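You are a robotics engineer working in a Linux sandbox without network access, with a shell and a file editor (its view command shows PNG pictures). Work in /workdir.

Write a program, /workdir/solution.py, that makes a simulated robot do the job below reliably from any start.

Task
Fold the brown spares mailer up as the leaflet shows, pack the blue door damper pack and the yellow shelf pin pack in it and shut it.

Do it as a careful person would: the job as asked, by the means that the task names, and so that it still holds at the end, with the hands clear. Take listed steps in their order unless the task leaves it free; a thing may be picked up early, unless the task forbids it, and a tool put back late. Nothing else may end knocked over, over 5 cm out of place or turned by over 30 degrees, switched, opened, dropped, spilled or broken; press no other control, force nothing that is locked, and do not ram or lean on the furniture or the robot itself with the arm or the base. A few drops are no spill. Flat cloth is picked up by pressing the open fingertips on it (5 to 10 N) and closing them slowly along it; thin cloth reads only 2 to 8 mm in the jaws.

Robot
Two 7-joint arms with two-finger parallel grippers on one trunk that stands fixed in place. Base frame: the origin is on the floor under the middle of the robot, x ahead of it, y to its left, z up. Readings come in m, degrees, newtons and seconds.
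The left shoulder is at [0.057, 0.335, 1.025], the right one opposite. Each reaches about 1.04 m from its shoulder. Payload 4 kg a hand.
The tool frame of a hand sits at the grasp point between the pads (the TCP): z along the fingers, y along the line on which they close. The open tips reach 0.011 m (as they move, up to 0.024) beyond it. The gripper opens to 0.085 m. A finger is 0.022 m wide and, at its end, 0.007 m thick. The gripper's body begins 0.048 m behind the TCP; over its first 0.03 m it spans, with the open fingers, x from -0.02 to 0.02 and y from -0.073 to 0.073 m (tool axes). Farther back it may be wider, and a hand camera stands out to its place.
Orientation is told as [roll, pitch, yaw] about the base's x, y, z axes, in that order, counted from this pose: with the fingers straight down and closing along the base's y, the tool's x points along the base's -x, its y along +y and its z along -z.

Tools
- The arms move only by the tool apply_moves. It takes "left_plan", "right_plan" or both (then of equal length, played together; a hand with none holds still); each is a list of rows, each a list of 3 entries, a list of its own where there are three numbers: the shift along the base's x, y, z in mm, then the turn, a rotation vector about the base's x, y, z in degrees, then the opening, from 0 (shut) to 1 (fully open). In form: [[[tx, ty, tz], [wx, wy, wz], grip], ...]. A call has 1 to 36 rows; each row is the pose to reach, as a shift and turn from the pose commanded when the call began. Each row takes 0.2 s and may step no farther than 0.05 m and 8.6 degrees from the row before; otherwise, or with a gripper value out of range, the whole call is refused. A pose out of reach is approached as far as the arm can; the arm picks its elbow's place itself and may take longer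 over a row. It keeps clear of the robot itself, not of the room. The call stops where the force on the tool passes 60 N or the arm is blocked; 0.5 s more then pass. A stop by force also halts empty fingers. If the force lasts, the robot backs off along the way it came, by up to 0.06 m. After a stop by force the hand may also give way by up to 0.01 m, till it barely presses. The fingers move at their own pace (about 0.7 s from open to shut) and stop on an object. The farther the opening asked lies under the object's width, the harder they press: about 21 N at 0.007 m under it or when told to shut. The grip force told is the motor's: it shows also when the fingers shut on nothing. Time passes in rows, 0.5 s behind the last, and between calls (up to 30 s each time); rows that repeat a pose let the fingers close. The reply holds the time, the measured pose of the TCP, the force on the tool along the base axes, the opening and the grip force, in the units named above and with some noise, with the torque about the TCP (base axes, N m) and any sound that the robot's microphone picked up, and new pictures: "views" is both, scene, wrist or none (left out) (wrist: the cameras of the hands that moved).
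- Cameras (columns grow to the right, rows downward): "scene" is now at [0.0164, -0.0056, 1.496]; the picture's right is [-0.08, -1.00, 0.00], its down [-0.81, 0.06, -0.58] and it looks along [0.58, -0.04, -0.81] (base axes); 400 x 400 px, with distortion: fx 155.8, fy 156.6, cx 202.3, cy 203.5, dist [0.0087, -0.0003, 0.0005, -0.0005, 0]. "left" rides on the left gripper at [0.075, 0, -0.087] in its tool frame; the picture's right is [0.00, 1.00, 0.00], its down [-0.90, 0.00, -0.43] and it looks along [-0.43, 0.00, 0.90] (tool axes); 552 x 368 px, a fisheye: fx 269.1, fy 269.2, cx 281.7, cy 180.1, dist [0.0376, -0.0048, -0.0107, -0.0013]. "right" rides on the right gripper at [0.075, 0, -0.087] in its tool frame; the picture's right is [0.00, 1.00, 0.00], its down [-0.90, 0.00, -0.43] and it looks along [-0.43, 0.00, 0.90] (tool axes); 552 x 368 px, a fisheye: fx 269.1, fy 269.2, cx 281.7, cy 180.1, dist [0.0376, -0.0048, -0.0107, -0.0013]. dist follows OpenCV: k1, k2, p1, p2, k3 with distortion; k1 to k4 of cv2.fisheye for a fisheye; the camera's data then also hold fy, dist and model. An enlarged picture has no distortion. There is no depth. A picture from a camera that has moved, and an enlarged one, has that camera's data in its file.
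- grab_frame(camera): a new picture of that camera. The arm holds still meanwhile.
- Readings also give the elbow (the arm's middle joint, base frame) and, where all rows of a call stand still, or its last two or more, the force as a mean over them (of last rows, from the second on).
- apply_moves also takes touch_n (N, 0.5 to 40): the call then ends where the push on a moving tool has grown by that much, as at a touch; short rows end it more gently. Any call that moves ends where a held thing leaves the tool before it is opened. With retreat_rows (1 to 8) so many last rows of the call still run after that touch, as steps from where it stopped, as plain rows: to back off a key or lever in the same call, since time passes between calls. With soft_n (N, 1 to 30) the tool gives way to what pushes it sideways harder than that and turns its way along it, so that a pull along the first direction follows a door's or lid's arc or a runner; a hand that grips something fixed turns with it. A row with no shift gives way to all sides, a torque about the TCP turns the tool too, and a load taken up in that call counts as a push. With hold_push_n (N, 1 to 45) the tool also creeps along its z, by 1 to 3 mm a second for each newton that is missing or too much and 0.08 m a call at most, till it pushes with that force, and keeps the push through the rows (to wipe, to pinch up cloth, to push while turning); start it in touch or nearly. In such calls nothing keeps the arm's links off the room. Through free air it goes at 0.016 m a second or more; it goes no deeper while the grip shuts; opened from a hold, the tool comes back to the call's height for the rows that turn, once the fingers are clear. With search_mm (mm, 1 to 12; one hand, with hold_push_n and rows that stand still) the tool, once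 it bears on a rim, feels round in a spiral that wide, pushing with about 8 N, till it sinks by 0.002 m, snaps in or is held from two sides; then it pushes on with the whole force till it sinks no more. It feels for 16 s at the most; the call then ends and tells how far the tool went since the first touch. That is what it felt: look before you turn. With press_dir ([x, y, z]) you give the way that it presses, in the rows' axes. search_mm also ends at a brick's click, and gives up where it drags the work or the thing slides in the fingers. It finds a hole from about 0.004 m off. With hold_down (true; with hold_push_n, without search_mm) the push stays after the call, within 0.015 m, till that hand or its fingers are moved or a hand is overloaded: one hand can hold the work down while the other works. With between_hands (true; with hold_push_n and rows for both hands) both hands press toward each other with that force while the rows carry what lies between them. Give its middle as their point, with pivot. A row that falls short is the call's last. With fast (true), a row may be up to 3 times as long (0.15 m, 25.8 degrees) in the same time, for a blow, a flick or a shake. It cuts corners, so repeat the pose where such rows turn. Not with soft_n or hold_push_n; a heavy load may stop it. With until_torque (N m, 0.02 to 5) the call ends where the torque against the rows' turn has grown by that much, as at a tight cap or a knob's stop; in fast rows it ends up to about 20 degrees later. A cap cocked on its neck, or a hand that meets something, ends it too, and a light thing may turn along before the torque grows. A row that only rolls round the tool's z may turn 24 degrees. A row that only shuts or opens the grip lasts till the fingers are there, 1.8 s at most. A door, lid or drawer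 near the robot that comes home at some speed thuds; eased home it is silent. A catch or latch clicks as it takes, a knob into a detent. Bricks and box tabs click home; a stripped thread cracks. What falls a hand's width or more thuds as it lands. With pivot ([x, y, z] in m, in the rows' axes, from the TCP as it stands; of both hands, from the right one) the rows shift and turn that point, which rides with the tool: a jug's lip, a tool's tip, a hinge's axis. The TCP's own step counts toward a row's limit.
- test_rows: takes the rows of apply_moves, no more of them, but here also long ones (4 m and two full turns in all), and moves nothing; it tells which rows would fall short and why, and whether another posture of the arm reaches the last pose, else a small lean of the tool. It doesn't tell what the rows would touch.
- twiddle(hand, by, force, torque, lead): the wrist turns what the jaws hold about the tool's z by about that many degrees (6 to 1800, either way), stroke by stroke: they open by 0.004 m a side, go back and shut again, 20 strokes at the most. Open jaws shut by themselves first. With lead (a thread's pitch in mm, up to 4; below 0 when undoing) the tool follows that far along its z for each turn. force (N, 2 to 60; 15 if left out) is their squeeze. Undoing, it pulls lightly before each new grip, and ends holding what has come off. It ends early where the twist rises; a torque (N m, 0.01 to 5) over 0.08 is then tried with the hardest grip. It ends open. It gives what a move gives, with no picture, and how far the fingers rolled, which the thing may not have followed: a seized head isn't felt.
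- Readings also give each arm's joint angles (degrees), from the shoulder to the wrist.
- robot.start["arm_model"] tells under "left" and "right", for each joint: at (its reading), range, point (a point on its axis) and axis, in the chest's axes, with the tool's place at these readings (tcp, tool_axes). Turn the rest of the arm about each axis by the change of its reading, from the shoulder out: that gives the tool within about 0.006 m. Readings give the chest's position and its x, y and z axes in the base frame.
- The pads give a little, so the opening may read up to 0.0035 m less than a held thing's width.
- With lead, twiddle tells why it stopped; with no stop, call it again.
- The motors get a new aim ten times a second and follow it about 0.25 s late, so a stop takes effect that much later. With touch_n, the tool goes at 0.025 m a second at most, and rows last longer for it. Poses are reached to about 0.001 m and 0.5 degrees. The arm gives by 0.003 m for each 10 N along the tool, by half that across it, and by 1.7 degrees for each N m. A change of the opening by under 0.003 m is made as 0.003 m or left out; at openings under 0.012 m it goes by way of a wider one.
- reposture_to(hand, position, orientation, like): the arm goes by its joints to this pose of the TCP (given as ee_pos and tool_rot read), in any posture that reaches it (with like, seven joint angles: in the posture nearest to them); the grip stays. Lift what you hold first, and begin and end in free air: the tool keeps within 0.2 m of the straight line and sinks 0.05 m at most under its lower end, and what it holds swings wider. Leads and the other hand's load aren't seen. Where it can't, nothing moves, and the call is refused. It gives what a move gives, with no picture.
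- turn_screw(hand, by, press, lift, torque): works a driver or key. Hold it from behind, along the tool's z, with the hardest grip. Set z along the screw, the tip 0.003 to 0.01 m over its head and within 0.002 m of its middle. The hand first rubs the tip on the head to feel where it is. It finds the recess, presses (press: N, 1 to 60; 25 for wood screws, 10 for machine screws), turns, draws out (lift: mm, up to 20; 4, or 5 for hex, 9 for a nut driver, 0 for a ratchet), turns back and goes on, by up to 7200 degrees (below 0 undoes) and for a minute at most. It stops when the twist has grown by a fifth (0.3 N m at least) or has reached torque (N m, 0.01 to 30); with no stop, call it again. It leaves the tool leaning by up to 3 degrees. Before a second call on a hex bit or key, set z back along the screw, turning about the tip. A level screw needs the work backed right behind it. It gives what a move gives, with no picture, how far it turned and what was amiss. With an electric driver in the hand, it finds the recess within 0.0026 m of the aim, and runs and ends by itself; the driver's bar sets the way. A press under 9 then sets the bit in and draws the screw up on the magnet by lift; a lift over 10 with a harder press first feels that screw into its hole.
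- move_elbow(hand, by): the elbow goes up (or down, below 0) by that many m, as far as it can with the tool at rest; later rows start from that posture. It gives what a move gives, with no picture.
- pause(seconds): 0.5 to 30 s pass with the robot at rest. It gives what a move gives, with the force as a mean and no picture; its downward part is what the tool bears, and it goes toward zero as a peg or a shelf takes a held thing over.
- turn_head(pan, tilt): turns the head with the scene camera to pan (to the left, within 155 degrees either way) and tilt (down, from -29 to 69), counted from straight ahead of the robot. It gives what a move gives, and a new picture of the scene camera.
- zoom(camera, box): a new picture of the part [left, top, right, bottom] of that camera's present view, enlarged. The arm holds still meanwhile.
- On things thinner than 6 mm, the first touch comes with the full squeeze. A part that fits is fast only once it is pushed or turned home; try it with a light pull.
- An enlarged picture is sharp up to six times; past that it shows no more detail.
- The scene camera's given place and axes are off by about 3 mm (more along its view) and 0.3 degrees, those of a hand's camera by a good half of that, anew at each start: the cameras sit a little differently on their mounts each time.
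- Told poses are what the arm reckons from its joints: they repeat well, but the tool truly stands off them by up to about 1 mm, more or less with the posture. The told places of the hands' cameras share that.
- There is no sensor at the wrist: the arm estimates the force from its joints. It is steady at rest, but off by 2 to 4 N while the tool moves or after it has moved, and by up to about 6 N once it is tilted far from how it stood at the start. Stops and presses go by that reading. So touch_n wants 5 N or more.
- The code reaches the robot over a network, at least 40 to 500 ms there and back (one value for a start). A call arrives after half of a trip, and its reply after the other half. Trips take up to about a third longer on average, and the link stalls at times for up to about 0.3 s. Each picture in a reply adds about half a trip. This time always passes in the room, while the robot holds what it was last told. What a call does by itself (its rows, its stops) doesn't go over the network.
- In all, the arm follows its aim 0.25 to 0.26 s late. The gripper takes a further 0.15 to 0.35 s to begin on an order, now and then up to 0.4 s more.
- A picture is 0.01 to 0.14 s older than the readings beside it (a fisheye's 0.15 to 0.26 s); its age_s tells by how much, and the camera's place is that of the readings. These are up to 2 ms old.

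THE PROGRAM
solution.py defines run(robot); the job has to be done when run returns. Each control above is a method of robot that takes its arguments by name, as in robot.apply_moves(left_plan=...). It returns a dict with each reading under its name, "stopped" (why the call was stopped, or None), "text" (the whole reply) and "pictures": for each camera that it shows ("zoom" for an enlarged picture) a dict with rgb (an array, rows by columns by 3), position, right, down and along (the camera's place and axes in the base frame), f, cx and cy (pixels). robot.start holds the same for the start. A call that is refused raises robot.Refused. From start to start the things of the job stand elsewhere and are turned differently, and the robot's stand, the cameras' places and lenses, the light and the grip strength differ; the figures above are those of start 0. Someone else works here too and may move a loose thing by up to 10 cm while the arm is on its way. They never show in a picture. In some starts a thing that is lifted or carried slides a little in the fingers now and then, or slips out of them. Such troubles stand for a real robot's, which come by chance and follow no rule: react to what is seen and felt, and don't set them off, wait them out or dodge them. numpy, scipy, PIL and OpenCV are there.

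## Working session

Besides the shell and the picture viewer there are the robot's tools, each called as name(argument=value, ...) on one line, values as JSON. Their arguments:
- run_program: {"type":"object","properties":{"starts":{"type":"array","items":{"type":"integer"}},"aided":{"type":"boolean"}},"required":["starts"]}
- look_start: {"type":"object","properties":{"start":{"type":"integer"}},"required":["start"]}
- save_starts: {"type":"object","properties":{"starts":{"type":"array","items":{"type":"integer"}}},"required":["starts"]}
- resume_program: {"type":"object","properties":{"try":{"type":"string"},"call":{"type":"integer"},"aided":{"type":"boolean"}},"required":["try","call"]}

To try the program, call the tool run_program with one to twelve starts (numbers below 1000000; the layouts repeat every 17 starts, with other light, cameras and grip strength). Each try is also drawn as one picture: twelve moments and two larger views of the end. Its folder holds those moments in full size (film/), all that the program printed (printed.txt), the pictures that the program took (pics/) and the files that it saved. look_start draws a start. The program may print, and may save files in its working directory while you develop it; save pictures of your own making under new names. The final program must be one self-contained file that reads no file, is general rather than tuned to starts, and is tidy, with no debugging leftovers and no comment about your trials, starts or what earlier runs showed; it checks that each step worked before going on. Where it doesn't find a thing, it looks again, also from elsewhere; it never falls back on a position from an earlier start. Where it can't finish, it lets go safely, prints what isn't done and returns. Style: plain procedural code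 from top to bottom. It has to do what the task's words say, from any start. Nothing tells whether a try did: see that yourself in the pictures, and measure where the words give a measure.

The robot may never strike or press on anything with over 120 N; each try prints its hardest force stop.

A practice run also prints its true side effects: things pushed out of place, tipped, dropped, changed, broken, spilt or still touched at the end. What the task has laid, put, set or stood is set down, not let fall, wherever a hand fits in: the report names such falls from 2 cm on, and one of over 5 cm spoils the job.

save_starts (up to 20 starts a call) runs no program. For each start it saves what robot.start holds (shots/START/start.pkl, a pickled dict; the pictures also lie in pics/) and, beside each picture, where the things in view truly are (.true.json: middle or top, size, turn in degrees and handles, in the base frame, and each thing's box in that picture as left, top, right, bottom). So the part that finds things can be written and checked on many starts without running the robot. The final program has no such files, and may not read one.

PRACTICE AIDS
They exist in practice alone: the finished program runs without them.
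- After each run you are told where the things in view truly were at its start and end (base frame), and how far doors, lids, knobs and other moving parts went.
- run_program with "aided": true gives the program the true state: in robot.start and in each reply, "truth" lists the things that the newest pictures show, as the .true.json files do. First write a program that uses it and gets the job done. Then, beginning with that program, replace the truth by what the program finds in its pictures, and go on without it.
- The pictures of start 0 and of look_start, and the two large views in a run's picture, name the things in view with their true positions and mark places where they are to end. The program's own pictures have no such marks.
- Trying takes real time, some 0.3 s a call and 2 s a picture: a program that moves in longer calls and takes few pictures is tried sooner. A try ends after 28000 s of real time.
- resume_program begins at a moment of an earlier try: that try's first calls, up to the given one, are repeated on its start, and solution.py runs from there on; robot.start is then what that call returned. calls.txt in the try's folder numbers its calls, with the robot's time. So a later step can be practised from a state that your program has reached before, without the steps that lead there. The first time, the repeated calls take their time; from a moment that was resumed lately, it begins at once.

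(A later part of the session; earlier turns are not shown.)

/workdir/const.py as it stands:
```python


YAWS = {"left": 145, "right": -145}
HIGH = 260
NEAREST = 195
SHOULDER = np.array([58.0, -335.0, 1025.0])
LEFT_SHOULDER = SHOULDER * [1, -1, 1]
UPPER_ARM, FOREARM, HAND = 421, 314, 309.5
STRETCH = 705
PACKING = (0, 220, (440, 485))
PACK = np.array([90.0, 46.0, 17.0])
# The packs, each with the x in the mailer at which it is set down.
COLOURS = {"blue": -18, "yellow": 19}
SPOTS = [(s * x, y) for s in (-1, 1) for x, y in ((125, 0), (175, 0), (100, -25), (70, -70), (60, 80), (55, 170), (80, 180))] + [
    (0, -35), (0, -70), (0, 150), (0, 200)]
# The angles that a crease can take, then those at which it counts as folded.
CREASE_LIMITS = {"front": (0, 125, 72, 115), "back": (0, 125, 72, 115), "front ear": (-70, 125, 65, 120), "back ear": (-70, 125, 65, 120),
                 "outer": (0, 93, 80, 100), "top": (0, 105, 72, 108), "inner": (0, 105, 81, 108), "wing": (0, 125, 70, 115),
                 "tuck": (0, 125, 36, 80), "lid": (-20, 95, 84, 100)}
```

```bash
cd /workdir && cat mk2.sh && wc -l lib.py const.py model.py vision.py main.py
```

```text
#!/bin/bash
cd /workdir; cat lib.py const.py model.py vision.py main.py "$@" > solution.py; python3 -m py_compile solution.py && echo built
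  149 lib.py
   19 const.py
   52 model.py
  248 vision.py
  785 main.py
 1253 total
```

```bash
cd /workdir && cat lib.py const.py model.py
```

```text
import re
from itertools import permutations, product

import numpy as np
import cv2
from scipy.optimize import least_squares
from scipy.spatial.transform import Rotation

HANDS = ("left", "right")
DOWN = np.diag([-1.0, 1.0, -1.0])
S = {}


class Trouble(Exception):
    """A motion went wrong; the hands back off and it is tried again."""


class Unfinished(Exception):
    """A step cannot be done."""


def turned(v, degrees):
    c, s = np.cos(np.radians(degrees)), np.sin(np.radians(degrees))
    return np.array([c * v[0] - s * v[1], s * v[0] + c * v[1], *v[2:]], float)


def heading(v):
    return np.degrees(np.arctan2(v[1], v[0]))


def wrapped(degrees):
    return (degrees + 180.0) % 360.0 - 180.0


def pose(tip, yaw, grip, lean=(0, 0)):
    return np.array([*tip, *lean, yaw, grip], float)


def tip_length(grip):
    s = np.clip((grip * 42.5 + 7.7) / 57.15, 0, 1)
    return 24 - 25.36 * (0.9909 - np.sqrt(1 - s * s))


def tool_of(p):
    axes = (Rotation.from_rotvec([-p[4], p[3], 0], degrees=True)
            * Rotation.from_euler("z", p[5], degrees=True)).as_matrix() @ DOWN
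    return p[:3] - axes[:, 2] * tip_length(p[6]), axes


def measured(hand):
    reply, aim = S["reply"], S["aim"][hand]
    axes = Rotation.from_euler("xyz", reply[hand + "_tool_rot"], degrees=True).as_matrix() @ DOWN
    back = -axes[:, 2]
    lean = back[:2] * np.degrees(np.arccos(min(back[2], 1))) / max(np.hypot(*back[:2]), 1e-9)
    upright = Rotation.from_rotvec([lean[1], -lean[0], 0], degrees=True).as_matrix() @ axes
    yaw = heading(-upright[:, 0])
    tip = np.array(reply[hand + "_ee_pos"]) * 1000 + axes[:, 2] * tip_length(aim[6])
    return pose(tip, aim[5] + wrapped(yaw - aim[5]), aim[6], lean)


def force(hand):
    return np.array(S["reply"][hand + "_contact_force"])


def width(hand):
    return S["reply"][hand + "_gripper_width"] * 1000


def call(name, **arguments):
    S["reply"] = getattr(S["robot"], name)(**arguments)
    return S["reply"]


def begin(robot):
    S.update(robot=robot, reply=robot.start, aim={}, bends={}, packs={}, offset=np.zeros(3))
    for hand, sign in zip(HANDS, (-1, 1)):
        yaw = sign * (robot.start[hand + "_joint angles"][6] - 145)
        S["aim"][hand] = pose((0, 0, 0), yaw, min(1, width(hand) / 85))
        S["aim"][hand] = measured(hand)


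def move(left=None, right=None, step=45.0, turn=8.2, rest=0, careful=False, **options):
    paths = {h: w for h, w in zip(HANDS, (left, right)) if w is not None}
    now = {h: S["aim"][h] for h in paths}
    rows, legs = [], []
    for i in range(max(map(len, paths.values()))):
        goal = {h: w[min(i, len(w) - 1)] for h, w in paths.items()}
        count = 1
        while True:
            leg = [{h: now[h] + (goal[h] - now[h]) * j / count for h in paths} for j in range(count + 1)]
            worst = 0
            for h in paths:
                places, axes = zip(*(tool_of(row[h]) for row in leg))
                turns = Rotation.from_matrix(np.array(axes))
                worst = max(worst, np.linalg.norm(np.diff(places, axis=0), axis=1).max() / step,
                            np.degrees((turns[1:] * turns[:-1].inv()).magnitude().max()) / turn)
            if worst <= 1.0001:
                break
            count = max(count + 1, int(count * worst))
        rows += leg[1:]
        legs += [i] * count
        now = goal
    rows += rows[-1:] * rest
    legs += legs[-1:] * rest
    while rows:
        plans, count = {}, min(36, len(rows))
        for h in paths:
            place0, axes0 = tool_of(S["aim"][h])
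            plans[h] = []
            for row in rows[:count]:
                place, axes = tool_of(row[h])
                spin = Rotation.from_matrix(axes @ axes0.T).as_rotvec(degrees=True)
                if np.linalg.norm(spin) > 168:
                    break
                plans[h].append([(place - place0).tolist(), spin.tolist(), float(np.clip(row[h][6], 0, 1))])
            count = len(plans[h])
        reply = call("apply_moves", **{h + "_plan": plans[h][:count] for h in paths}, **options)
        before = dict(S["aim"])
        S["aim"].update(rows[count - 1])
        if reply["stopped"]:
            S["aim"] = {h: measured(h) for h in HANDS}
            if careful:
                return False
            if "left the tool" not in reply["stopped"]:
                raise Trouble(reply["stopped"])
            count = int(re.search(r"in row (\d+)", reply["text"]).group(1))
            return move(**{h: [row.get(h, before[h]) for row in rows[count - 1:]] for h in HANDS}, step=step, turn=turn)
        short = re.search(r"out of reach.*?row (\d+)", reply["text"])
        if short:
            row = min(int(short.group(1)), count) - 1
            S["aim"].update({h: measured(h) if h + " hand out of reach" in reply["text"] else rows[row][h] for h in paths})
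            if legs[row] < legs[-1]:
                return move(**{h: w[legs[row] + 1:] or w[-1:] for h, w in paths.items()}, step=step, turn=turn, rest=rest, careful=careful, **options)
            if max(np.linalg.norm(S["aim"][h][:3] - rows[-1][h][:3]) for h in paths) < 15:
                return True
            if careful:
                return False
            raise Trouble("a pose is out of reach")
        rows, legs = rows[count:], legs[count:]
    return True


def shifted(hand, by=(0, 0, 0), grip=None):
    p = S["aim"][hand].copy()
    p[:3] += by
    if grip is not None:
        p[2] -= tip_length(grip) - tip_length(p[6])
        p[6] = grip
    return p


YAWS = {"left": 145, "right": -145}
HIGH = 260
NEAREST = 195
SHOULDER = np.array([58.0, -335.0, 1025.0])
LEFT_SHOULDER = SHOULDER * [1, -1, 1]
UPPER_ARM, FOREARM, HAND = 421, 314, 309.5
STRETCH = 705
PACKING = (0, 220, (440, 485))
PACK = np.array([90.0, 46.0, 17.0])
# The packs, each with the x in the mailer at which it is set down.
COLOURS = {"blue": -18, "yellow": 19}
SPOTS = [(s * x, y) for s in (-1, 1) for x, y in ((125, 0), (175, 0), (100, -25), (70, -70), (60, 80), (55, 170), (80, 180))] + [
    (0, -35), (0, -70), (0, 150), (0, 200)]
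# The angles that a crease can take, then those at which it counts as folded.
CREASE_LIMITS = {"front": (0, 125, 72, 115), "back": (0, 125, 72, 115), "front ear": (-70, 125, 65, 120), "back ear": (-70, 125, 65, 120),
                 "outer": (0, 93, 80, 100), "top": (0, 105, 72, 108), "inner": (0, 105, 81, 108), "wing": (0, 125, 70, 115),
                 "tuck": (0, 125, 36, 80), "lid": (-20, 95, 84, 100)}


def mirrored(points):
    return points + [(-x, y) for x, y in reversed(points)]


def blank():
    """Each panel: its parent, a point on its crease, the way it lies from that crease, and its outline in the flat blank."""
    panels = {
        "floor": (None, None, None, mirrored([(93.2, -56.4), (93.2, 56.4)])),
        "front": ("floor", (0, -56.4), (0, -1), mirrored([(90, -56.4), (90, -115.5), (11, -115.5), (8, -107.7), (0.1, -104.5)])),
        "back": ("floor", (0, 56.4), (0, 1), mirrored([(90, 56.4), (90, 115.6)])),
        "lid": ("back", (0, 115.6), (0, 1), mirrored([(82.3, 115.6), (82.3, 225.1)])),
        "tuck": ("lid", (0, 225.1), (0, 1), mirrored([(77.2, 225.1), (77.2, 256), (75.5, 264.4), (70.8, 271.6), (63.6, 276.3), (55.2, 278)])),
    }
    for s in (1, -1):
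        def sided(points):
            return [(s * x, y) for x, y in points]
        for wall, t in (("front", -1), ("back", 1)):
            panels[wall + " ear", s] = (wall, (s * 90, 0), (s, 0), sided([(90, t * 59.7), (142.2, t * 59.7), (142.2, t * 97.5), (118, t * 113), (90, t * 113)]))
        panels["outer", s] = ("floor", (s * 93.2, 0), (s, 0), sided([(93.2, -57.8), (152.3, -57.8), (152.3, 57.8), (93.2, 57.8)]))
        panels["top", s] = (("outer", s), (s * 152.3, 0), (s, 0), sided([(152.3, -53.7), (159.1, -53.7), (159.1, 53.7), (152.3, 53.7)]))
        panels["inner", s] = (("top", s), (s * 159.1, 0), (s, 0), sided([(159.1, -53.7), (215.5, -50.8), (215.5, 50.8), (159.1, 53.7)]))
        panels["wing", s] = ("lid", (s * 82.3, 0), (s, 0), sided([(82.3, 117), (95, 121), (106.5, 129), (119.5, 144.8), (131.6, 164), (131.6, 201), (82.3, 219)]))
    return panels


PANELS = blank()
SLOTS = [[(s * 84.3, t * 17.8), (s * 89, t * 17.8), (s * 89, t * 41.5), (s * 84.3, t * 41.5)] for s in (1, -1) for t in (1, -1)]


def kind(crease):
    return crease if isinstance(crease, str) else crease[0]


def folded(bends):
    """Where each panel of the flat blank comes to lie, as a turn and a shift, with the creases bent by these angles."""
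    places = {}
    for name, (parent, point, way, _) in PANELS.items():
        if parent is None:
            places[name] = np.eye(3), np.zeros(3)
            continue
        turn = cv2.Rodrigues(np.array([way[1], -way[0], 0]) * np.radians(bends.get(name, 0)))[0]
        point = np.array([*point, 1.5])
        above, shift = places[parent]
        places[name] = above @ turn, above @ (point - turn @ point) + shift
    return places


def shape(bends):
    """The corners of each panel's middle plane in the mailer's frame."""
    return {name: np.array([(x, y, 1.5) for x, y in PANELS[name][3]]) @ turn.T + shift for name, (turn, shift) in folded(bends).items()}
```

```bash
cd /workdir && cat vision.py
```

```text
def rim_points(outlines, faces):
    """Points every few mm along these outlines, on these faces of the card, each with the step to the next."""
    rows = []
    for corners in map(np.array, outlines):
        for a, b in zip(corners, np.roll(corners, -1, 0)):
            count = max(round(np.linalg.norm(b - a) / 5), 1)
            rows += [[(*(a + (b - a) * (i + 0.5) / count), z), (*((b - a) / count), 0)] for i in range(count) for z in faces]
    return np.array(rows)


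def on_creases(name):
    """For each crease of this panel, which of its rim points lie on it."""
    points = RIMS[name][:, 0, :2]
    marks = {}
    for other, (parent, point, way, _) in PANELS.items():
        if parent is not None and name in (other, parent):
            u, v = np.int32(points + np.multiply(way, 2) + 300.5).T
            marks[other] = (np.abs((points - point) @ way) < 0.1) & (AREAS[other][v, u] > 0)
    return marks


AREAS = {name: cv2.fillPoly(np.zeros((600, 600), np.uint8), [np.int32((np.array(panel[3]) + 300) * 8)], 1, shift=3)
         for name, panel in PANELS.items()}
RIMS = {name: rim_points([panel[3]], (0, 3)) for name, panel in PANELS.items()}
RIMS["floor"] = np.vstack([RIMS["floor"], rim_points(SLOTS, (3,))])
CREASES = {name: on_creases(name) for name in PANELS}


def as_view(shot, offset=np.zeros(3)):
    axes = np.array([shot["right"], shot["down"], shot["along"]])
    return dict(rgb=shot["rgb"], axes=axes, place=np.array(shot["position"]) * 1000 + offset @ axes, f=shot["f"],
                centre=np.array([shot["cx"], shot["cy"]]), clear=np.ones(shot["rgb"].shape[:2], np.uint8), edges={})


def project(view, points):
    local = (points - view["place"]) @ view["axes"].T
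    return local[..., :2] / np.maximum(local[..., 2:], 1) * view["f"] + view["centre"]


def hide_fingers(view, p, gap):
    place, axes = tool_of(p)
    tip = tip_length(gap / 85)
    for s in (1, -1):
        for part in (((-1, -1), (8, -1), (15, 10), (15, 50), (-1, 50)), ((0, 36), (18, 36), (50, 64), (50, 75), (-gap / 2, 75), (-gap / 2, 62))):
            corners = np.array([(x, s * (gap / 2 + y), tip - back) for x in (-12, 12) for y, back in part])
            cv2.fillConvexPoly(view["clear"], cv2.convexHull(np.int32(project(view, place + corners @ axes.T))), 0)


def edge_maps(view, scale):
    """For twelve directions, how far an edge stands out from its surroundings at each pixel of the picture, so much shrunk."""
    if scale not in view["edges"]:
        def shrunk(image):
            return cv2.resize(np.float32(image), None, fx=1 / scale, fy=1 / scale, interpolation=cv2.INTER_AREA)

        colours = np.log(shrunk(view["rgb"]) + 12) @ np.float32([[0.33, 2], [0.34, 0], [0.33, -2]])
        x, y = np.meshgrid(np.arange(-6, 7), np.arange(-6, 7))
        maps = []
        for a in np.radians(np.arange(0, 180, 15)):
            along, across = x * np.cos(a) + y * np.sin(a), y * np.cos(a) - x * np.sin(a)
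            kernel = across * np.exp(-across ** 2 / 1.6 - along ** 2 / 12)
            maps.append(np.linalg.norm(cv2.filter2D(colours, -1, kernel / np.abs(kernel).sum()), axis=2))
        around = cv2.GaussianBlur(np.mean(maps, axis=0), (0, 0), 3)
        maps = np.clip((maps - around) / (around + 0.012), -0.5, 2) * (shrunk(view["clear"]) > 0.99)
        maps[:, [0, -1]] = maps[:, :, [0, -1]] = 0
        view["edges"][scale] = maps
    return view["edges"][scale]


def visible_rims(view, spot, bends):
    """The rim points and steps of the mailer that the camera can see, in the base's axes, from the middle of its floor."""
    turn = cv2.Rodrigues(np.radians([0, 0, spot[3]]))[0]
    eye = (view["place"] - spot[:3]) @ turn
    places = folded(bends)
    rims = []
    for name, (axes, shift) in places.items():
        share = np.ones(len(RIMS[name]))
        for crease, marks in CREASES[name].items():
            share[marks] = np.clip(abs(bends.get(crease, 0)) / 80 - 0.3, 0, 0.5)
        rims.append(np.dstack([RIMS[name][:, 0] @ axes.T + shift, RIMS[name][:, 1] @ axes.T * share[:, None]]).transpose(0, 2, 1)[share > 0])
    rims = np.vstack(rims)
    seen = np.ones(len(rims), bool)
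    for name, (axes, shift) in places.items():
        points, source = (rims[:, 0] - shift) @ axes - [0, 0, 1.5], (eye - shift) @ axes - [0, 0, 1.5]
        behind = np.flatnonzero(points[:, 2] * source[2] < -0.01)
        share = points[behind, 2:] / (points[behind, 2:] - source[2])
        u, v = np.clip(points[behind, :2] * (1 - share) + source[:2] * share + 300.5, 0, 599).astype(int).T
        seen[behind[AREAS[name][v, u] > 0]] = False
    return rims[seen] @ turn.T


def support(view, scale, rims, middles):
    """How well the picture bears out these rims, laid at each of these middles."""
    maps = edge_maps(view, scale)
    middle = np.mean(middles, axis=0)
    steps = project(view, middle + rims[:, 0] + rims[:, 1]) - project(view, middle + rims[:, 0])
    lengths = np.minimum(np.linalg.norm(steps, axis=1) * np.linalg.norm(middle - view["place"]) / view["f"], np.linalg.norm(rims[:, 1], axis=1))
    direction = np.round(np.degrees(np.arctan2(steps[:, 1], steps[:, 0])) / 15).astype(int) % 12
    x, y, z = (np.add.outer(a, b) for a, b in zip(np.float32(view["axes"] @ (middles - view["place"]).T), np.float32(view["axes"] @ rims[:, 0].T)))
    rows, columns = maps.shape[1:]
    z = np.maximum(z, 1)
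    u = np.clip((x / z * view["f"] + view["centre"][0] + 0.5) / scale - 0.5, 0, columns - 1)
    v = np.clip((y / z * view["f"] + view["centre"][1] + 0.5) / scale - 0.5, 0, rows - 1) + direction * rows
    return cv2.remap(maps.reshape(-1, columns), np.float32(u), np.float32(v), cv2.INTER_LINEAR) @ lengths


def best_spots(view, scale, spot, bends, span, step, turns, heights=(0,)):
    """Tries the mailer on a grid round spot (x, y, bench height, yaw); gives each turn's best support and place, best first."""
    ticks = np.arange(-span, span + 0.01, step)
    shifts = np.stack(np.meshgrid(ticks, ticks, heights), axis=-1).reshape(-1, 3)
    shifts[:, :2] += shifts[:, 2:] * (view["place"] - spot[:3])[:2] / (view["place"][2] - spot[2])
    found = []
    for turn in turns:
        stride = 1 if len(shifts) < 500 else 3 if len(shifts) < 5000 else 7
        scores = stride * support(view, scale, visible_rims(view, spot + [0, 0, 0, turn], bends)[::stride], spot[:3] + shifts)
        found.append((scores.max(), spot + [*shifts[scores.argmax()], turn]))
    return sorted(found, key=lambda f: -f[0])


def settled(view, spot, bends, scales, rising=False):
    """The best support and place near spot, found on ever finer pictures."""
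    for scale in scales:
        step = 0.5 * scale * np.linalg.norm(spot[:3] - view["place"]) / view["f"]
        rise = np.arange(-2, 3) * 1.5 * step if rising else (0,)
        for _ in range(5):
            before = spot
            score, spot = best_spots(view, scale, spot, bends, 4 * step, step, np.arange(-2, 3) * 0.4 * step, rise)[0]
            if np.allclose(before, spot):
                break
    return score, spot


def coverage(view, spot, bends):
    """The edge strength along all visible rims, each pixel taken once, less what a true rim must at least show."""
    maps = edge_maps(view, 1)
    rims = visible_rims(view, spot, bends)
    ends = np.stack([project(view, spot[:3] + rims[:, 0] + s * rims[:, 1]) for s in (-0.5, 0.5)], axis=1)
    steps = ends[:, 1] - ends[:, 0]
    direction = np.round(np.degrees(np.arctan2(steps[:, 1], steps[:, 0])) / 15).astype(int) % 12
    canvas = np.zeros(maps.shape[1:], np.uint8)
    for d in np.unique(direction):
        cv2.polylines(canvas, np.int32(ends[direction == d] * 16), False, int(d) + 1, shift=4)
    canvas = cv2.dilate(canvas, np.ones((3, 3))) * view["clear"]
    v, u = np.nonzero(canvas)
    return (maps[canvas[v, u] - 1, v, u] - 0.35).sum()


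def best_bend(view, spot, bends, names, angles):
    """The angle of these creases that the picture bears out best; of near equals, the nearest to the one expected."""
    def merit(angle):
        return coverage(view, spot, {**bends, **dict.fromkeys(names, angle)}) - 0.2 * abs(angle - bends.get(names[0], 0))
    return dict.fromkeys(names, float(max(angles, key=merit)))


def loose(bends):
    """The bent creases that no rolled side wall holds."""
    rolled = [s for s in (1, -1) if bends.get(("inner", s), 0) > 80]
    held = [(name, s) for s in rolled for name in ("front ear", "back ear", "outer", "top", "inner")] + ["front", "back"] * len(rolled)
    return [name for name in bends if name not in held]


def fitted(view, spot, bends, doubtful, rising):
    """Support, place and bends of the mailer in a picture: it may have been shifted, and the doubtful creases may stand anyhow."""
    bends = dict(bends)
    starts = [spot] + [s for _, s in best_spots(view, 4, spot, bends, 130, 5, range(-45, 46, 3))[:4]]
    spot = max((settled(view, s, bends, (3, 2, 1), rising) for s in starts), key=lambda f: f[0])[1]
    for stride, scanned in ((2, ()), (1, ()), (2, doubtful), (1, ())):
        for names in scanned:
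            bends.update(best_bend(view, spot, bends, names, [bends.get(names[0], 0), *np.arange(*CREASE_LIMITS[kind(names[0])][:2], 2)]))
        for name in loose(bends):
            bends.update(best_bend(view, spot, bends, [name], bends[name] + stride * np.arange(-4, 5)))
        score, spot = settled(view, spot, bends, (1,), rising)
    return score, spot, bends


def on_plane(view, pixels, height):
    rays = np.column_stack([(pixels - view["centre"]) / view["f"], np.ones(len(pixels))]) @ view["axes"]
    return view["place"] + rays * (height - view["place"][2]) / np.minimum(rays[:, 2:], -1e-3)


def quality(view, score, spot, bends):
    """The support for each mm of rim: about 0.7 and more for a true fit."""
    return score / np.linalg.norm(visible_rims(view, spot, bends)[:, 1], axis=1).sum()


def searched(view, bends, heights):
    """The best support and place for the mailer anywhere before the robot."""
    middle = np.array([600.0, 0, np.mean(heights), 0])
    found = best_spots(view, 3, middle, bends, 350, 9, range(0, 360, 5), np.subtract(heights, middle[2]))
    return max((settled(view, spot, bends, (3, 2, 1), len(heights) > 1) for _, spot in found[:10]), key=lambda f: f[0])


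def right_edge(view, spot):
    """The y of the bench's right edge: the outermost change of colour along a line that runs straight ahead, clear of the blank."""
    ys = np.arange(spot[1] + 30, spot[1] - 450, -2.0)
    x, y = np.meshgrid(spot[0] + np.arange(-200, 700, 4.0), ys)
    pixels = np.float32(project(view, np.dstack([x, y, np.full_like(x, spot[2])])))
    colours = np.log(np.float32(cv2.remap(view["rgb"], pixels, None, cv2.INTER_LINEAR, borderMode=cv2.BORDER_REPLICATE)) + 12)
    hues = colours - 0.85 * colours.mean(axis=2, keepdims=True)
    card = cv2.dilate(np.max(list(AREAS.values()), axis=0), np.ones((25, 25)))
    u, v = np.clip(turned([x - spot[0], y - spot[1]], -spot[3]) + 300, 0, 599).astype(int)
    hues[card[v, u] > 0] = np.nan
    steps = np.linalg.norm(np.nanmedian(hues[6:] - hues[:-6], axis=1), axis=1)
    if steps.max() < 0.045:
        return None
    last = np.flatnonzero(steps >= 0.045)[-1]
    near = slice(max(last - 9, 0), last + 4)
    return np.average(ys[3:-3][near], weights=steps[near] ** 2)


def pack_corners(pack, base):
    """The eight corners of a pack (x, y, yaw, width) that lies flat or on its long side at this height."""
    size = np.array([PACK[0], pack[3], PACK[1] + PACK[2] - pack[3]])
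    return np.array([turned(size * (x, y, z), pack[2]) + [*pack[:2], base] for x in (-0.5, 0.5) for y in (-0.5, 0.5) for z in (0, 1)])


def blobs(view, colour):
    """The pixels of each patch of this colour, once alone and once with the label that adjoins it; light and shade call for several yellows."""
    logs = np.log(cv2.GaussianBlur(np.float32(view["rgb"]), (0, 0), 0.6) + 12)
    red, green, blue = np.moveaxis(logs - np.median(logs.reshape(-1, 3), axis=0), 2, 0)
    tints = {"blue": [blue - red > 0.65], "yellow": [1.25 * green - blue > least for least in (0.5, 0.32, 0.18)]}
    own, (other,) = tints.pop(colour), tints.values()
    for tinted, label in product(own, (False, (blue > 0.6) | (green - red > 0.1) & (blue > -0.3))):
        mask = tinted | label
        count, patches = cv2.connectedComponents(cv2.dilate(np.uint8(mask), np.ones((3, 3))))
        votes = np.bincount(patches[tinted], minlength=count) - 3 * np.bincount(patches[mask & other[-1]], minlength=count)
        for patch in np.flatnonzero(votes > 25):
            yield np.argwhere((patches == patch) & mask)[:, ::-1]


def seen_pack(view, colour, base):
    """Fits a pack's outline to each blob of its colour on the bench; gives the best one's misfit in mm and its place."""
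    ways = np.array([turned([1, 0], a) for a in range(0, 360, 15)]).T
    best = np.inf, None
    for pixels in blobs(view, colour):
        middle = on_plane(view, (pixels.min(axis=0) + pixels.max(axis=0))[None] / 2, base + 10)[0]
        pixel = (middle - view["place"]) @ view["axes"][2] / view["f"]
        if not (500 < len(pixels) * pixel ** 2 < 8000 and middle[0] < 1100 and -30 < middle[1] - S["edge"] < 520):
            continue
        extent = (pixels @ ways).max(axis=0) + 0.5
        for across, yaw in product(PACK[1:], (30, 90, 150)):
            fit = least_squares(lambda p: ((project(view, pack_corners([*p, across], base)) @ ways).max(axis=0) - extent) * pixel,
                                [*middle[:2], yaw], loss="soft_l1", max_nfev=30)
            misfit = np.abs(fit.fun).mean() + (across < PACK[1])
            if misfit < best[0]:
                best = misfit, np.array([*fit.x, across])
    return best
```

```bash
cd /workdir && sed -n 1,400p main.py
```

```text
def frame(turn=0, side=1):
    """Gives a maker of poses in the mailer's frame, turned by turn and, for side=-1, mirrored end for end."""
    x, y, yaw = S["box"] + [0, 0, turn]

    def at(hand, tip, camera, grip, lean=(0, 0)):
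        spin = YAWS[hand] + wrapped(yaw + (camera if side > 0 else 180 - camera) - 180 - YAWS[hand])
        return pose(turned(np.multiply(tip, [side, 1, 1]), yaw) + [x, y, S["table"]], spin, grip,
                    turned(np.multiply(lean, [side, 1]), yaw))
    return at


def corner(point, lean, across):
    """Where the middle of the fingertips is when a point so far across from it, in the lean's plane, is at point."""
    return np.array(point, float) - across * np.array([np.cos(np.radians(lean)), 0, -np.sin(np.radians(lean))])


def under_panel(crease, angle, radius, y):
    a = np.radians(angle)
    return [crease + radius * np.cos(a) + 1.5 * np.sin(a), y, 1.5 + radius * np.sin(a) - 1.5 * np.cos(a)]


def raised(p, height):
    return np.array([*p[:2], max(p[2], S["table"] + height), *p[3:]])


def drawn_back(p, distance):
    return np.array([*(p[:3] - distance * tool_of(p)[1][:, 2]), *p[3:]])


def within(place, shoulder, reach):
    way = place - shoulder[:2]
    return shoulder[:2] + way * min(1, reach / np.linalg.norm(way))


def parked(like=None):
    like = S["aim"]["left"] if like is None else like
    y = S["edge"] + 360
    return pose([LEFT_SHOULDER[0] + np.sqrt(max(410 ** 2 - (y - LEFT_SHOULDER[1]) ** 2, 300 ** 2)), y, S["table"] + 200], like[5], like[6])


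def hand_view():
    S["aim"] = {hand: measured(hand) for hand in HANDS}
    camera = S["robot"].start["pictures"]["right"]
    half = 0.52 * camera["f"]
    shot = call("zoom", camera="right", box=[round(camera["cx"] - half), 0, round(camera["cx"] + half), round(2 * half)])
    view = as_view(shot["pictures"]["zoom"], S["offset"])
    hide_fingers(view, S["aim"]["right"], width("right"))
    return view


def head_view(target, angle):
    """Turns the head to the target and enlarges what lies within this angle of it."""
    way = target - np.array(S["robot"].start["pictures"]["scene"]["position"]) * 1000
    tilt = np.clip(heading([np.hypot(*way[:2]), -way[2]]), 0, 68)
    camera = call("turn_head", pan=float(heading(way)), tilt=float(tilt))["pictures"]["scene"]
    half = camera["f"] * np.tan(np.radians(angle))
    middle = project(as_view(camera), target)
    return as_view(call("zoom", camera="scene", box=np.round([*(middle - half), *(middle + half)]).astype(int).tolist())["pictures"]["zoom"])


def clear_view():
    """Takes the right hand out of the head's sight of the bench."""
    right = S["aim"]["right"]
    move(right=[raised(right, HIGH), pose([400, S["edge"] - 230, S["table"] + HIGH + 60], right[5], 0)])


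def unwind():
    """Takes a right arm whose wrist or shoulder has flipped over back to its usual posture, beside the bench."""
    place = np.array([450, S["edge"] - 150, S["table"] + HIGH + 100]) / 1000
    call("reposture_to", hand="right", position=place.tolist(), orientation=[0, 0, YAWS["right"]], like=[0, 30, -10, 85, 5, 75, 0])
    S["aim"]["right"][5] = YAWS["right"]
    S["aim"]["right"] = measured("right")


def sighted(yaw, doubtful=(), rising=False):
    """Holds the right hand's camera over the mailer; gives the fit's quality, the mailer's place, its bends and the picture."""
    left, right = S["aim"]["left"], S["aim"]["right"]
    above = pose([*within(S["box"][:2] + turned([0, -20], S["box"][2]), SHOULDER, 645), S["table"] + HIGH], np.clip(yaw, -315, 25), 0)
    move(left=[raised(left, 110), raised(parked(), left[2] - S["table"]), parked()], right=[raised(right, HIGH), above], careful=True)
    joints = S["reply"]["right_joint angles"]
    if joints[5] < 0 or joints[1] < -20:
        unwind()
        move(right=[above], careful=True)
    view = hand_view()
    score, spot, bends = fitted(view, np.insert(S["box"], 2, S["table"]), S["bends"], doubtful, rising)
    return quality(view, score, spot, bends), spot, bends, view


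def look(doubtful=()):
    """Measures where the mailer lies and how it is folded; looks again, from elsewhere, until the picture bears that out."""
    for swing in (0, 0, 30, -30, 0):
        standing = S["bends"].get("back", 0) > 45
        yaw = YAWS["right"] + wrapped(S["box"][2] - 270 - YAWS["right"]) if standing else S["aim"]["right"][5]
        fit, spot, bends, S["view"] = sighted(yaw + swing, doubtful)
        place = np.delete(spot, 2)
        centred = np.all(np.abs(place - S["box"]) < [45, 45, 25])
        if fit > 0.3:
            S["box"] = place
        else:
            clear_view()
            view = head_view(np.array([*S["box"][:2], S["table"]]), 25)
            S["box"] = np.delete(searched(view, S["bends"], [S["table"]])[1], 2)
        if fit > 0.45 and centred:
            S["bends"] = bends
            return
        if fit <= 0.45 and standing and ["lid"] not in doubtful:
            doubtful = [["lid"], *doubtful]
    raise Unfinished("the mailer is not seen clearly")


def noted(colour, found, limit):
    """Notes where this pack lies if the fit is good; at the mailer, where it may lean or be half hidden, a poorer one will do."""
    misfit, pack = found
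    good = misfit < limit or (misfit < 8 and np.linalg.norm(pack[:2] - S["box"][:2]) < 140)
    if good:
        S["packs"][colour] = pack
    return good


def scan_for_packs(colours):
    """Finds these packs roughly with the head's camera."""
    for x, y, angle in ((800, 240, 19), (650, 240, 30), (850, 120, 16), (850, 360, 16), (450, 150, 22)):
        view = head_view(np.array([x, S["edge"] + y, S["table"]]), angle)
        colours = [colour for colour in colours if not noted(colour, seen_pack(view, colour, S["table"]), 4)]
        if not colours:
            return
    raise Unfinished(f"the {colours[0]} pack is not found")


def calibrate():
    """Feels the bench's height and finds how the hand's camera sits, from two opposite views of the flat blank."""
    for _ in range(4):
        spots = []
        for yaw in (0, -180):
            fit, spot, _, view = sighted(yaw, rising=True)
            if fit > 0.45:
                spots.append(spot)
                S.update(box=np.delete(spot, 2), table=spot[2])
        if len(spots) == 2 and np.linalg.norm((spots[1] - spots[0])[:3]) < 14:
            break
    else:
        raise Unfinished("the blank is not seen clearly")
    middle = np.mean(spots, axis=0)
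    move(right=[pose([*middle[:2], middle[2] + 20], -180, 0)])
    if move(right=[pose([*middle[:2], middle[2] - 14], -180, 0)], step=3, careful=True, touch_n=6):
        raise Unfinished("the bench is not felt under the blank")
    S["table"] = S["aim"]["right"][2] - 3
    S["offset"] = view["axes"] @ ([*middle[:2], S["table"]] - np.array([*spots[1][:2], middle[2]]))


def survey():
    """Lifts the hands out of the way and finds the blank, the bench's right edge and the packs."""
    paths = {}
    for hand, y, yaw in (("left", 350, 180), ("right", -350, -60)):
        top = shifted(hand, (0, 0, max(1170 - S["aim"][hand][2], 0)))
        paths[hand] = [top, pose([440, y, 1170], yaw, 0)]
    move(**paths, careful=True)
    for x, y in ((600, 30), (600, -200), (600, 250), (450, 0)):
        view = head_view(np.array([x, y, 750]), 31)
        score, spot = searched(view, {}, range(650, 851, 50))
        if quality(view, score, spot, {}) > 0.6 and right_edge(view, spot) is not None:
            break
    else:
        raise Unfinished("the blank is not found")
    S.update(box=np.delete(spot, 2), table=spot[2], edge=right_edge(view, spot))
    scan_for_packs(COLOURS)
    S["ahead"] = np.clip(min(pack_corners(pack, 0)[:, 0].min() for pack in S["packs"].values()) - 235, 425, 545)
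    move(left=[raised(parked(), 1170 - S["table"]), parked()])
    calibrate()
    S["edge"] = right_edge(view, np.array([*spot[:2], S["table"], spot[3]])) or S["edge"]
    look()


def clear_x(x, yaws):
    """The nearest to x at which the mailer can pass through these yaws clear of the robot and, if there is room, of the packs."""
    corners = np.vstack([outline[:, :2] for outline in shape(S["bends"]).values()])
    reach = [turned(point, yaw)[0] for point in corners for yaw in yaws]
    return max(min(x, S["ahead"] + 222 - max(reach)), NEAREST - min(reach))


def leaflet_gap(place):
    """How far the left upper arm passes from the leaflet's near top corner while the fingers stand upright at this place."""
    way = place - LEFT_SHOULDER[:2]
    reach = np.linalg.norm(way)
    rise = np.arccos(min((UPPER_ARM ** 2 + reach ** 2 - FOREARM ** 2) / (2 * UPPER_ARM * reach), 1))
    return np.linalg.norm(np.cross([330, S["edge"] + 608, S["table"] + 398] - LEFT_SHOULDER, turned([np.cos(rise), 0, np.sin(rise)], heading(way))))


def slide(goal):
    """Presses two fingertips on the flat blank and takes it a stroke toward goal, turning it clear of the robot and the packs."""
    box = S["box"].copy()
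    error = wrapped(box[2] - goal[2])
    if abs(error) > 12 or abs(box[1] - goal[1]) > 40:
        rest = error - np.clip(error, -44, 44)
        yaws = goal[2] + np.linspace(error, rest, 4)
        goal = np.array([clear_x(goal[0], yaws), goal[1] + min(abs(rest) * 3, 110), goal[2] + rest])
        if box[0] > clear_x(np.inf, yaws) + 15:
            goal[1:] = box[1:]
    change = np.array([*(goal[:2] - box[:2]), wrapped(goal[2] - box[2])]) * 1.25
    change /= max(1, abs(change[2]) / 55, np.hypot(*change[:2]) / 110)

    def place(spot, t):
        return box[:2] + change[:2] * t + turned(spot, box[2] + change[2] * t)

    def merit(pair):
        left, right = (np.array([place(spot, t) for t in (0, 0.5, 1)]) for spot in pair)
        both = np.vstack([left, right])
        outside = max(S["edge"] + 25 - both[:, 1].min(), S["ahead"] - 150 - both[:, 0].min(),
                      np.linalg.norm(right - SHOULDER[:2], axis=1).max() - 730,
                      np.linalg.norm(left - LEFT_SHOULDER[:2], axis=1).max() - 690, both[:, 1].max() - S["edge"] - 350,
                      4 * (125 - min(map(leaflet_gap, left))), 0)
        apart = np.linalg.norm(np.subtract(*pair))
        return min((left - right)[:, 1].min(), 160) + min(apart, 260) - 5 * outside - 5 * max(200 - apart, 0)

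    pair = max(permutations(SPOTS, 2), key=merit)

    def left(t, z):
        return pose([*place(pair[0], t), S["table"] + z], 180, 0)

    def right(t, z):
        return pose([*place(pair[1], t), S["table"] + z + 3], -180, 0, (0, -20))

    move(left=[parked(left(0, 0)), left(0, 90), left(0, 14)], right=[right(0, 160), right(0, 90), right(0, 14)])
    move(left=[left(0, -2)], right=[right(0, -2)], step=5)
    parts = (0.25, 0.5, 0.75, 1)
    move(left=[left(t, -2) for t in parts], right=[right(t, -2) for t in parts], step=15)
    move(left=[left(1, 30)], right=[right(1, 30)], step=16)
    S["box"] = box + 0.7 * change


def raise_wall(wall):
    """Lifts the overhanging front or back wall from below and presses it far over, so that it stays upright."""
    at = frame(-90 if wall == "front" else 90)

    def finger(x, z, lean=30):
        return at("right", corner([x, -20, z], lean, -11), 0, 1, (lean, 0))

    def push(angle, radius=48, lean=30):
        return finger(*under_panel(56.4, angle, radius, 0)[::2], lean)

    def on_floor(z, x=-15):
        return at("left", corner([x, -20, z], -15, -11), 180, 1, (-15, 0))

    def on_flap(z):
        return at("left", [0, -158, z + 3.8], -90, 1, (0, -20))

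    if wall == "front":
        move(left=[parked(on_floor(0)), on_floor(80), on_floor(12)],
             right=[finger(150, 200), finger(150, 80), finger(135, -18)])
        move(left=[on_floor(-11)], right=[finger(105, -18)], step=6)
        move(right=[push(a) for a in (*range(0, 106, 15), 85, 65, 45, 30)], step=25)
        move(left=[on_floor(20), on_floor(60, -40), at("left", [-60, -120, 60], -90, 1, (0, -20)), on_flap(40), on_flap(12)])
        move(left=[on_flap(-13)], step=12)
        way = [push(a, 50) for a in range(45, 101, 15)]
    else:
        move(left=[parked(on_flap(0)), at("left", [-150, -100, 170], -90, 1), on_flap(100), on_flap(12)],
             right=[finger(200, 200), finger(310, 60), finger(305, -28)])
        move(left=[on_flap(-13)], right=[finger(264, -28)], step=12)
        way = [push(a, 207) for a in range(0, 101, 10)] + [push(98, 150), push(96, 90), push(96, 50)]
    move(right=way + [push(110, 50), push(122, 52, 20), push(132, 52, 10)], step=25)
    move(right=[push(a, 55, 5) for a in range(140, 171, 10)], step=6)
    for angle in range(175, 191, 5):
        move(right=[push(angle, 55, 5)], step=6)
        if force("right")[2] > 40:
            break
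    call("pause", seconds=6)
    move(right=[push(150, 52, 10), push(130, 50, 15), push(110, 50), push(90, 50), push(70, 50), finger(130, 50)])
    move(left=[on_flap(20), on_flap(110)], right=[finger(150, 100, 20), finger(190, HIGH, 0)])
    S["bends"].update({wall: 97, (wall + " ear", 1): -45, (wall + " ear", -1): -45})
    if wall == "back":
        S["bends"].update(front=84, lid=-4)


def carry(goal):
    """Pinches the front wall and slides the mailer to goal."""
    box = S["box"].copy()
    turn = wrapped(goal[2] - box[2])
    lid_flat = S["bends"].get("back", 0) < 45
    turns = [turn] if abs(turn) < 150 else [turn % 360] if lid_flat else [turn, turn - 360 * np.sign(turn)]
    yaw, turn = min(((box[2] % 180 - k, t) for t in turns for k in (0, 180, 360)),
                    key=lambda o: max(abs(o[0] + 150), abs(o[0] + o[1] + 150)))
    count = int(abs(turn) / 16) + 1
    way = np.linspace(box, [*goal[:2], box[2] + turn], count + 1)
    way = [np.array([clear_x(x, [angle - 8, angle + 8]), y, angle]) for x, y, angle in way if count > 1] + [way[-1]]

    def grasp(b, z, grip):
        return pose([*(b[:2] + turned([0, -56.4], b[2])), S["table"] + z], yaw + b[2] - box[2], grip)

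    move(right=[grasp(box, HIGH, 0.55), grasp(box, 24, 0.55)])
    move(right=[grasp(box, 24, 0)], rest=4)
    if not 0.8 < width("right") < 7:
        raise Trouble("the right hand missed the front wall")
    move(right=[grasp(b, 25, 0) for b in way], step=25, careful=True)
    hand = S["aim"]["right"]
    reached = box[2] + hand[5] - yaw
    S["box"] = np.array([*(hand[:2] + turned([0, 56.4], reached)), wrapped(reached)])
    S["bends"]["front"] = 90
    move(right=[grasp([*S["box"][:2], reached], 24, 0.55)], rest=3)


def is_folded(crease):
    low, high = CREASE_LIMITS[kind(crease)][2:]
    return low <= S["bends"].get(crease, 0) <= high


def clamping(side, z, grip):
    return frame(0, side)("left", [-46 - 0.14 * z, -56.4, z], 180, grip, (-8, 0))


def clamp(side):
    """The left hand grips the front wall and presses the mailer on the bench; the right one goes to its end."""
    at = frame(0, side)
    move(left=[parked(clamping(side, 0, 0.4)), at("left", [-170, -70, 170], 180, 0.4), clamping(side, 110, 0.4), clamping(side, 14, 0.4)],
         right=[at("right", [200, -60, HIGH], -90, 0), at("right", [200, -60, 120], -90, 0, (20, 0))])
    move(left=[clamping(side, 8, 0.1), clamping(side, 8, 0)], rest=3)
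    if not 0.8 < width("left") < 7:
        raise Trouble("the left hand missed the front wall")
    move(left=[clamping(side, -6, 0)], step=5)


def unclamp(side):
    move(left=[clamping(side, 6, 0)], step=6)
    move(left=[clamping(side, 10, 0.4)], rest=3)
    move(left=[clamping(side, 110, 0.4), frame(0, side)("left", [-170, -70, 170], 180, 0.4)])


def fold_ears(side):
    """Strokes both ears of one end far into the mailer, so that they spring back to square."""
    at = frame(0, side)
    clamp(side)
    for end, wall, swing, deepest in ((1, "back", -22, 39), (-1, "front", 0, 36.5)):
        def finger(x, y, z=21, share=1):
            return at("right", [x, end * y, z], swing * share - 90, 0, turned([53, 0], swing * share))

        if is_folded((wall + " ear", side)):
            continue
        move(right=[finger(190, 115, 40, 0), finger(124, 115, 13, 0)])
        move(right=[finger(125, 85, 13, 0), finger(130, 68, 13, 0), finger(127, 52, 13, 0), finger(114, 37, 16, 0.5)]
             + [finger(*p) for p in ((97, 26), (86, 18), (75, 18), (64, 27), (60, deepest))], step=12, rest=2)
        move(right=[finger(64, 25), finger(77, 17), finger(112, 20), finger(190, 30, 40)], step=20)
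        S["bends"][wall + " ear", side] = 90
    unclamp(side)
    S["bends"].update(front=90, back=83)


def press_home(side):
    """Leans the hand along the side wall that it pinches and presses the tabs into their slots with the palm."""
    x = side * turned(measured("right")[:2] - S["box"][:2], -S["box"][2])[0]

    def astride(y, z, gap, lean=42):
        return frame(0, side)("right", [x, y, z], -90, gap / 85, (0, -lean))

    move(right=[astride(-25, 12, 14, 0)], rest=2)
    move(right=[astride(-5, 18, 14, 14), astride(30, 24, 14)], step=10, turn=5)
    move(right=[astride(30, 24, 0)], rest=3)
    move(right=[astride(30, 6, 0)], step=3, rest=1)
    for z in range(6, -16, -3):
        move(right=[astride(30, z, 15)], step=2, rest=2)
        if force("right")[2] > 40:
            break
    move(right=[astride(30, 18, 15)], step=5)
    move(right=[astride(30, 18, 30)], rest=3)
    move(right=[astride(-5, 35, 30, 14), astride(-25, 60, 30, 0), astride(-40, 130, 30, 0)], step=25)


def roll_side(side):
    """Lifts one side wall and rolls its inner wall down over the ears; tells whether the jaws closed on all three layers."""
    at = frame(0, side)

    def jaws(x, z, gap, lean):
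        return at("right", corner([x, -25, z], lean, -gap / 2), -90, gap / 85, (lean, 0))

    def lift(angle):
        return at("right", corner(under_panel(93.2, angle, 105, -25), 45, -34.5), -90, 55 / 85, (45, 0))

    def finger(x, y):
        return at("right", [x, y, 132], -90, 0, (53, 0))

    clamp(side)
    if S["bends"].get(("outer", -side), 0) < 45:
        move(right=[finger(190, 115), finger(120, 115)])
        move(right=[finger(120, 57)], step=12)
        move(right=[finger(120, 85), finger(200, 60)])
    move(right=[jaws(260, 60, 55, 45), jaws(255, -42, 55, 45), jaws(205, -42, 55, 45)])
    move(right=[lift(a) for a in range(0, 91, 15)], step=22)
    for k in ((70, 98, 55, 45), (56, 80, 53, 37), (50, 62, 50, 23), (55, 42, 42, 14), (60, 28, 36, 6),
              (64, 17, 32, 0), (70, 10, 26, 0), (79, 9, 16, 0), (90, 9, 0, 0)):
        move(right=[jaws(*k)], step=10, turn=5, rest=1)
    for x in (94, 98, 102):
        if width("right") < 13:
            break
        move(right=[jaws(x, 9, 0, 0)], step=4, rest=2)
    pinched = width("right") < 13
    if pinched:
        press_home(side)
    else:
        move(right=[jaws(75, 12, 30, 0)], rest=2)
        move(right=[jaws(75, 80, 30, 0)])
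```

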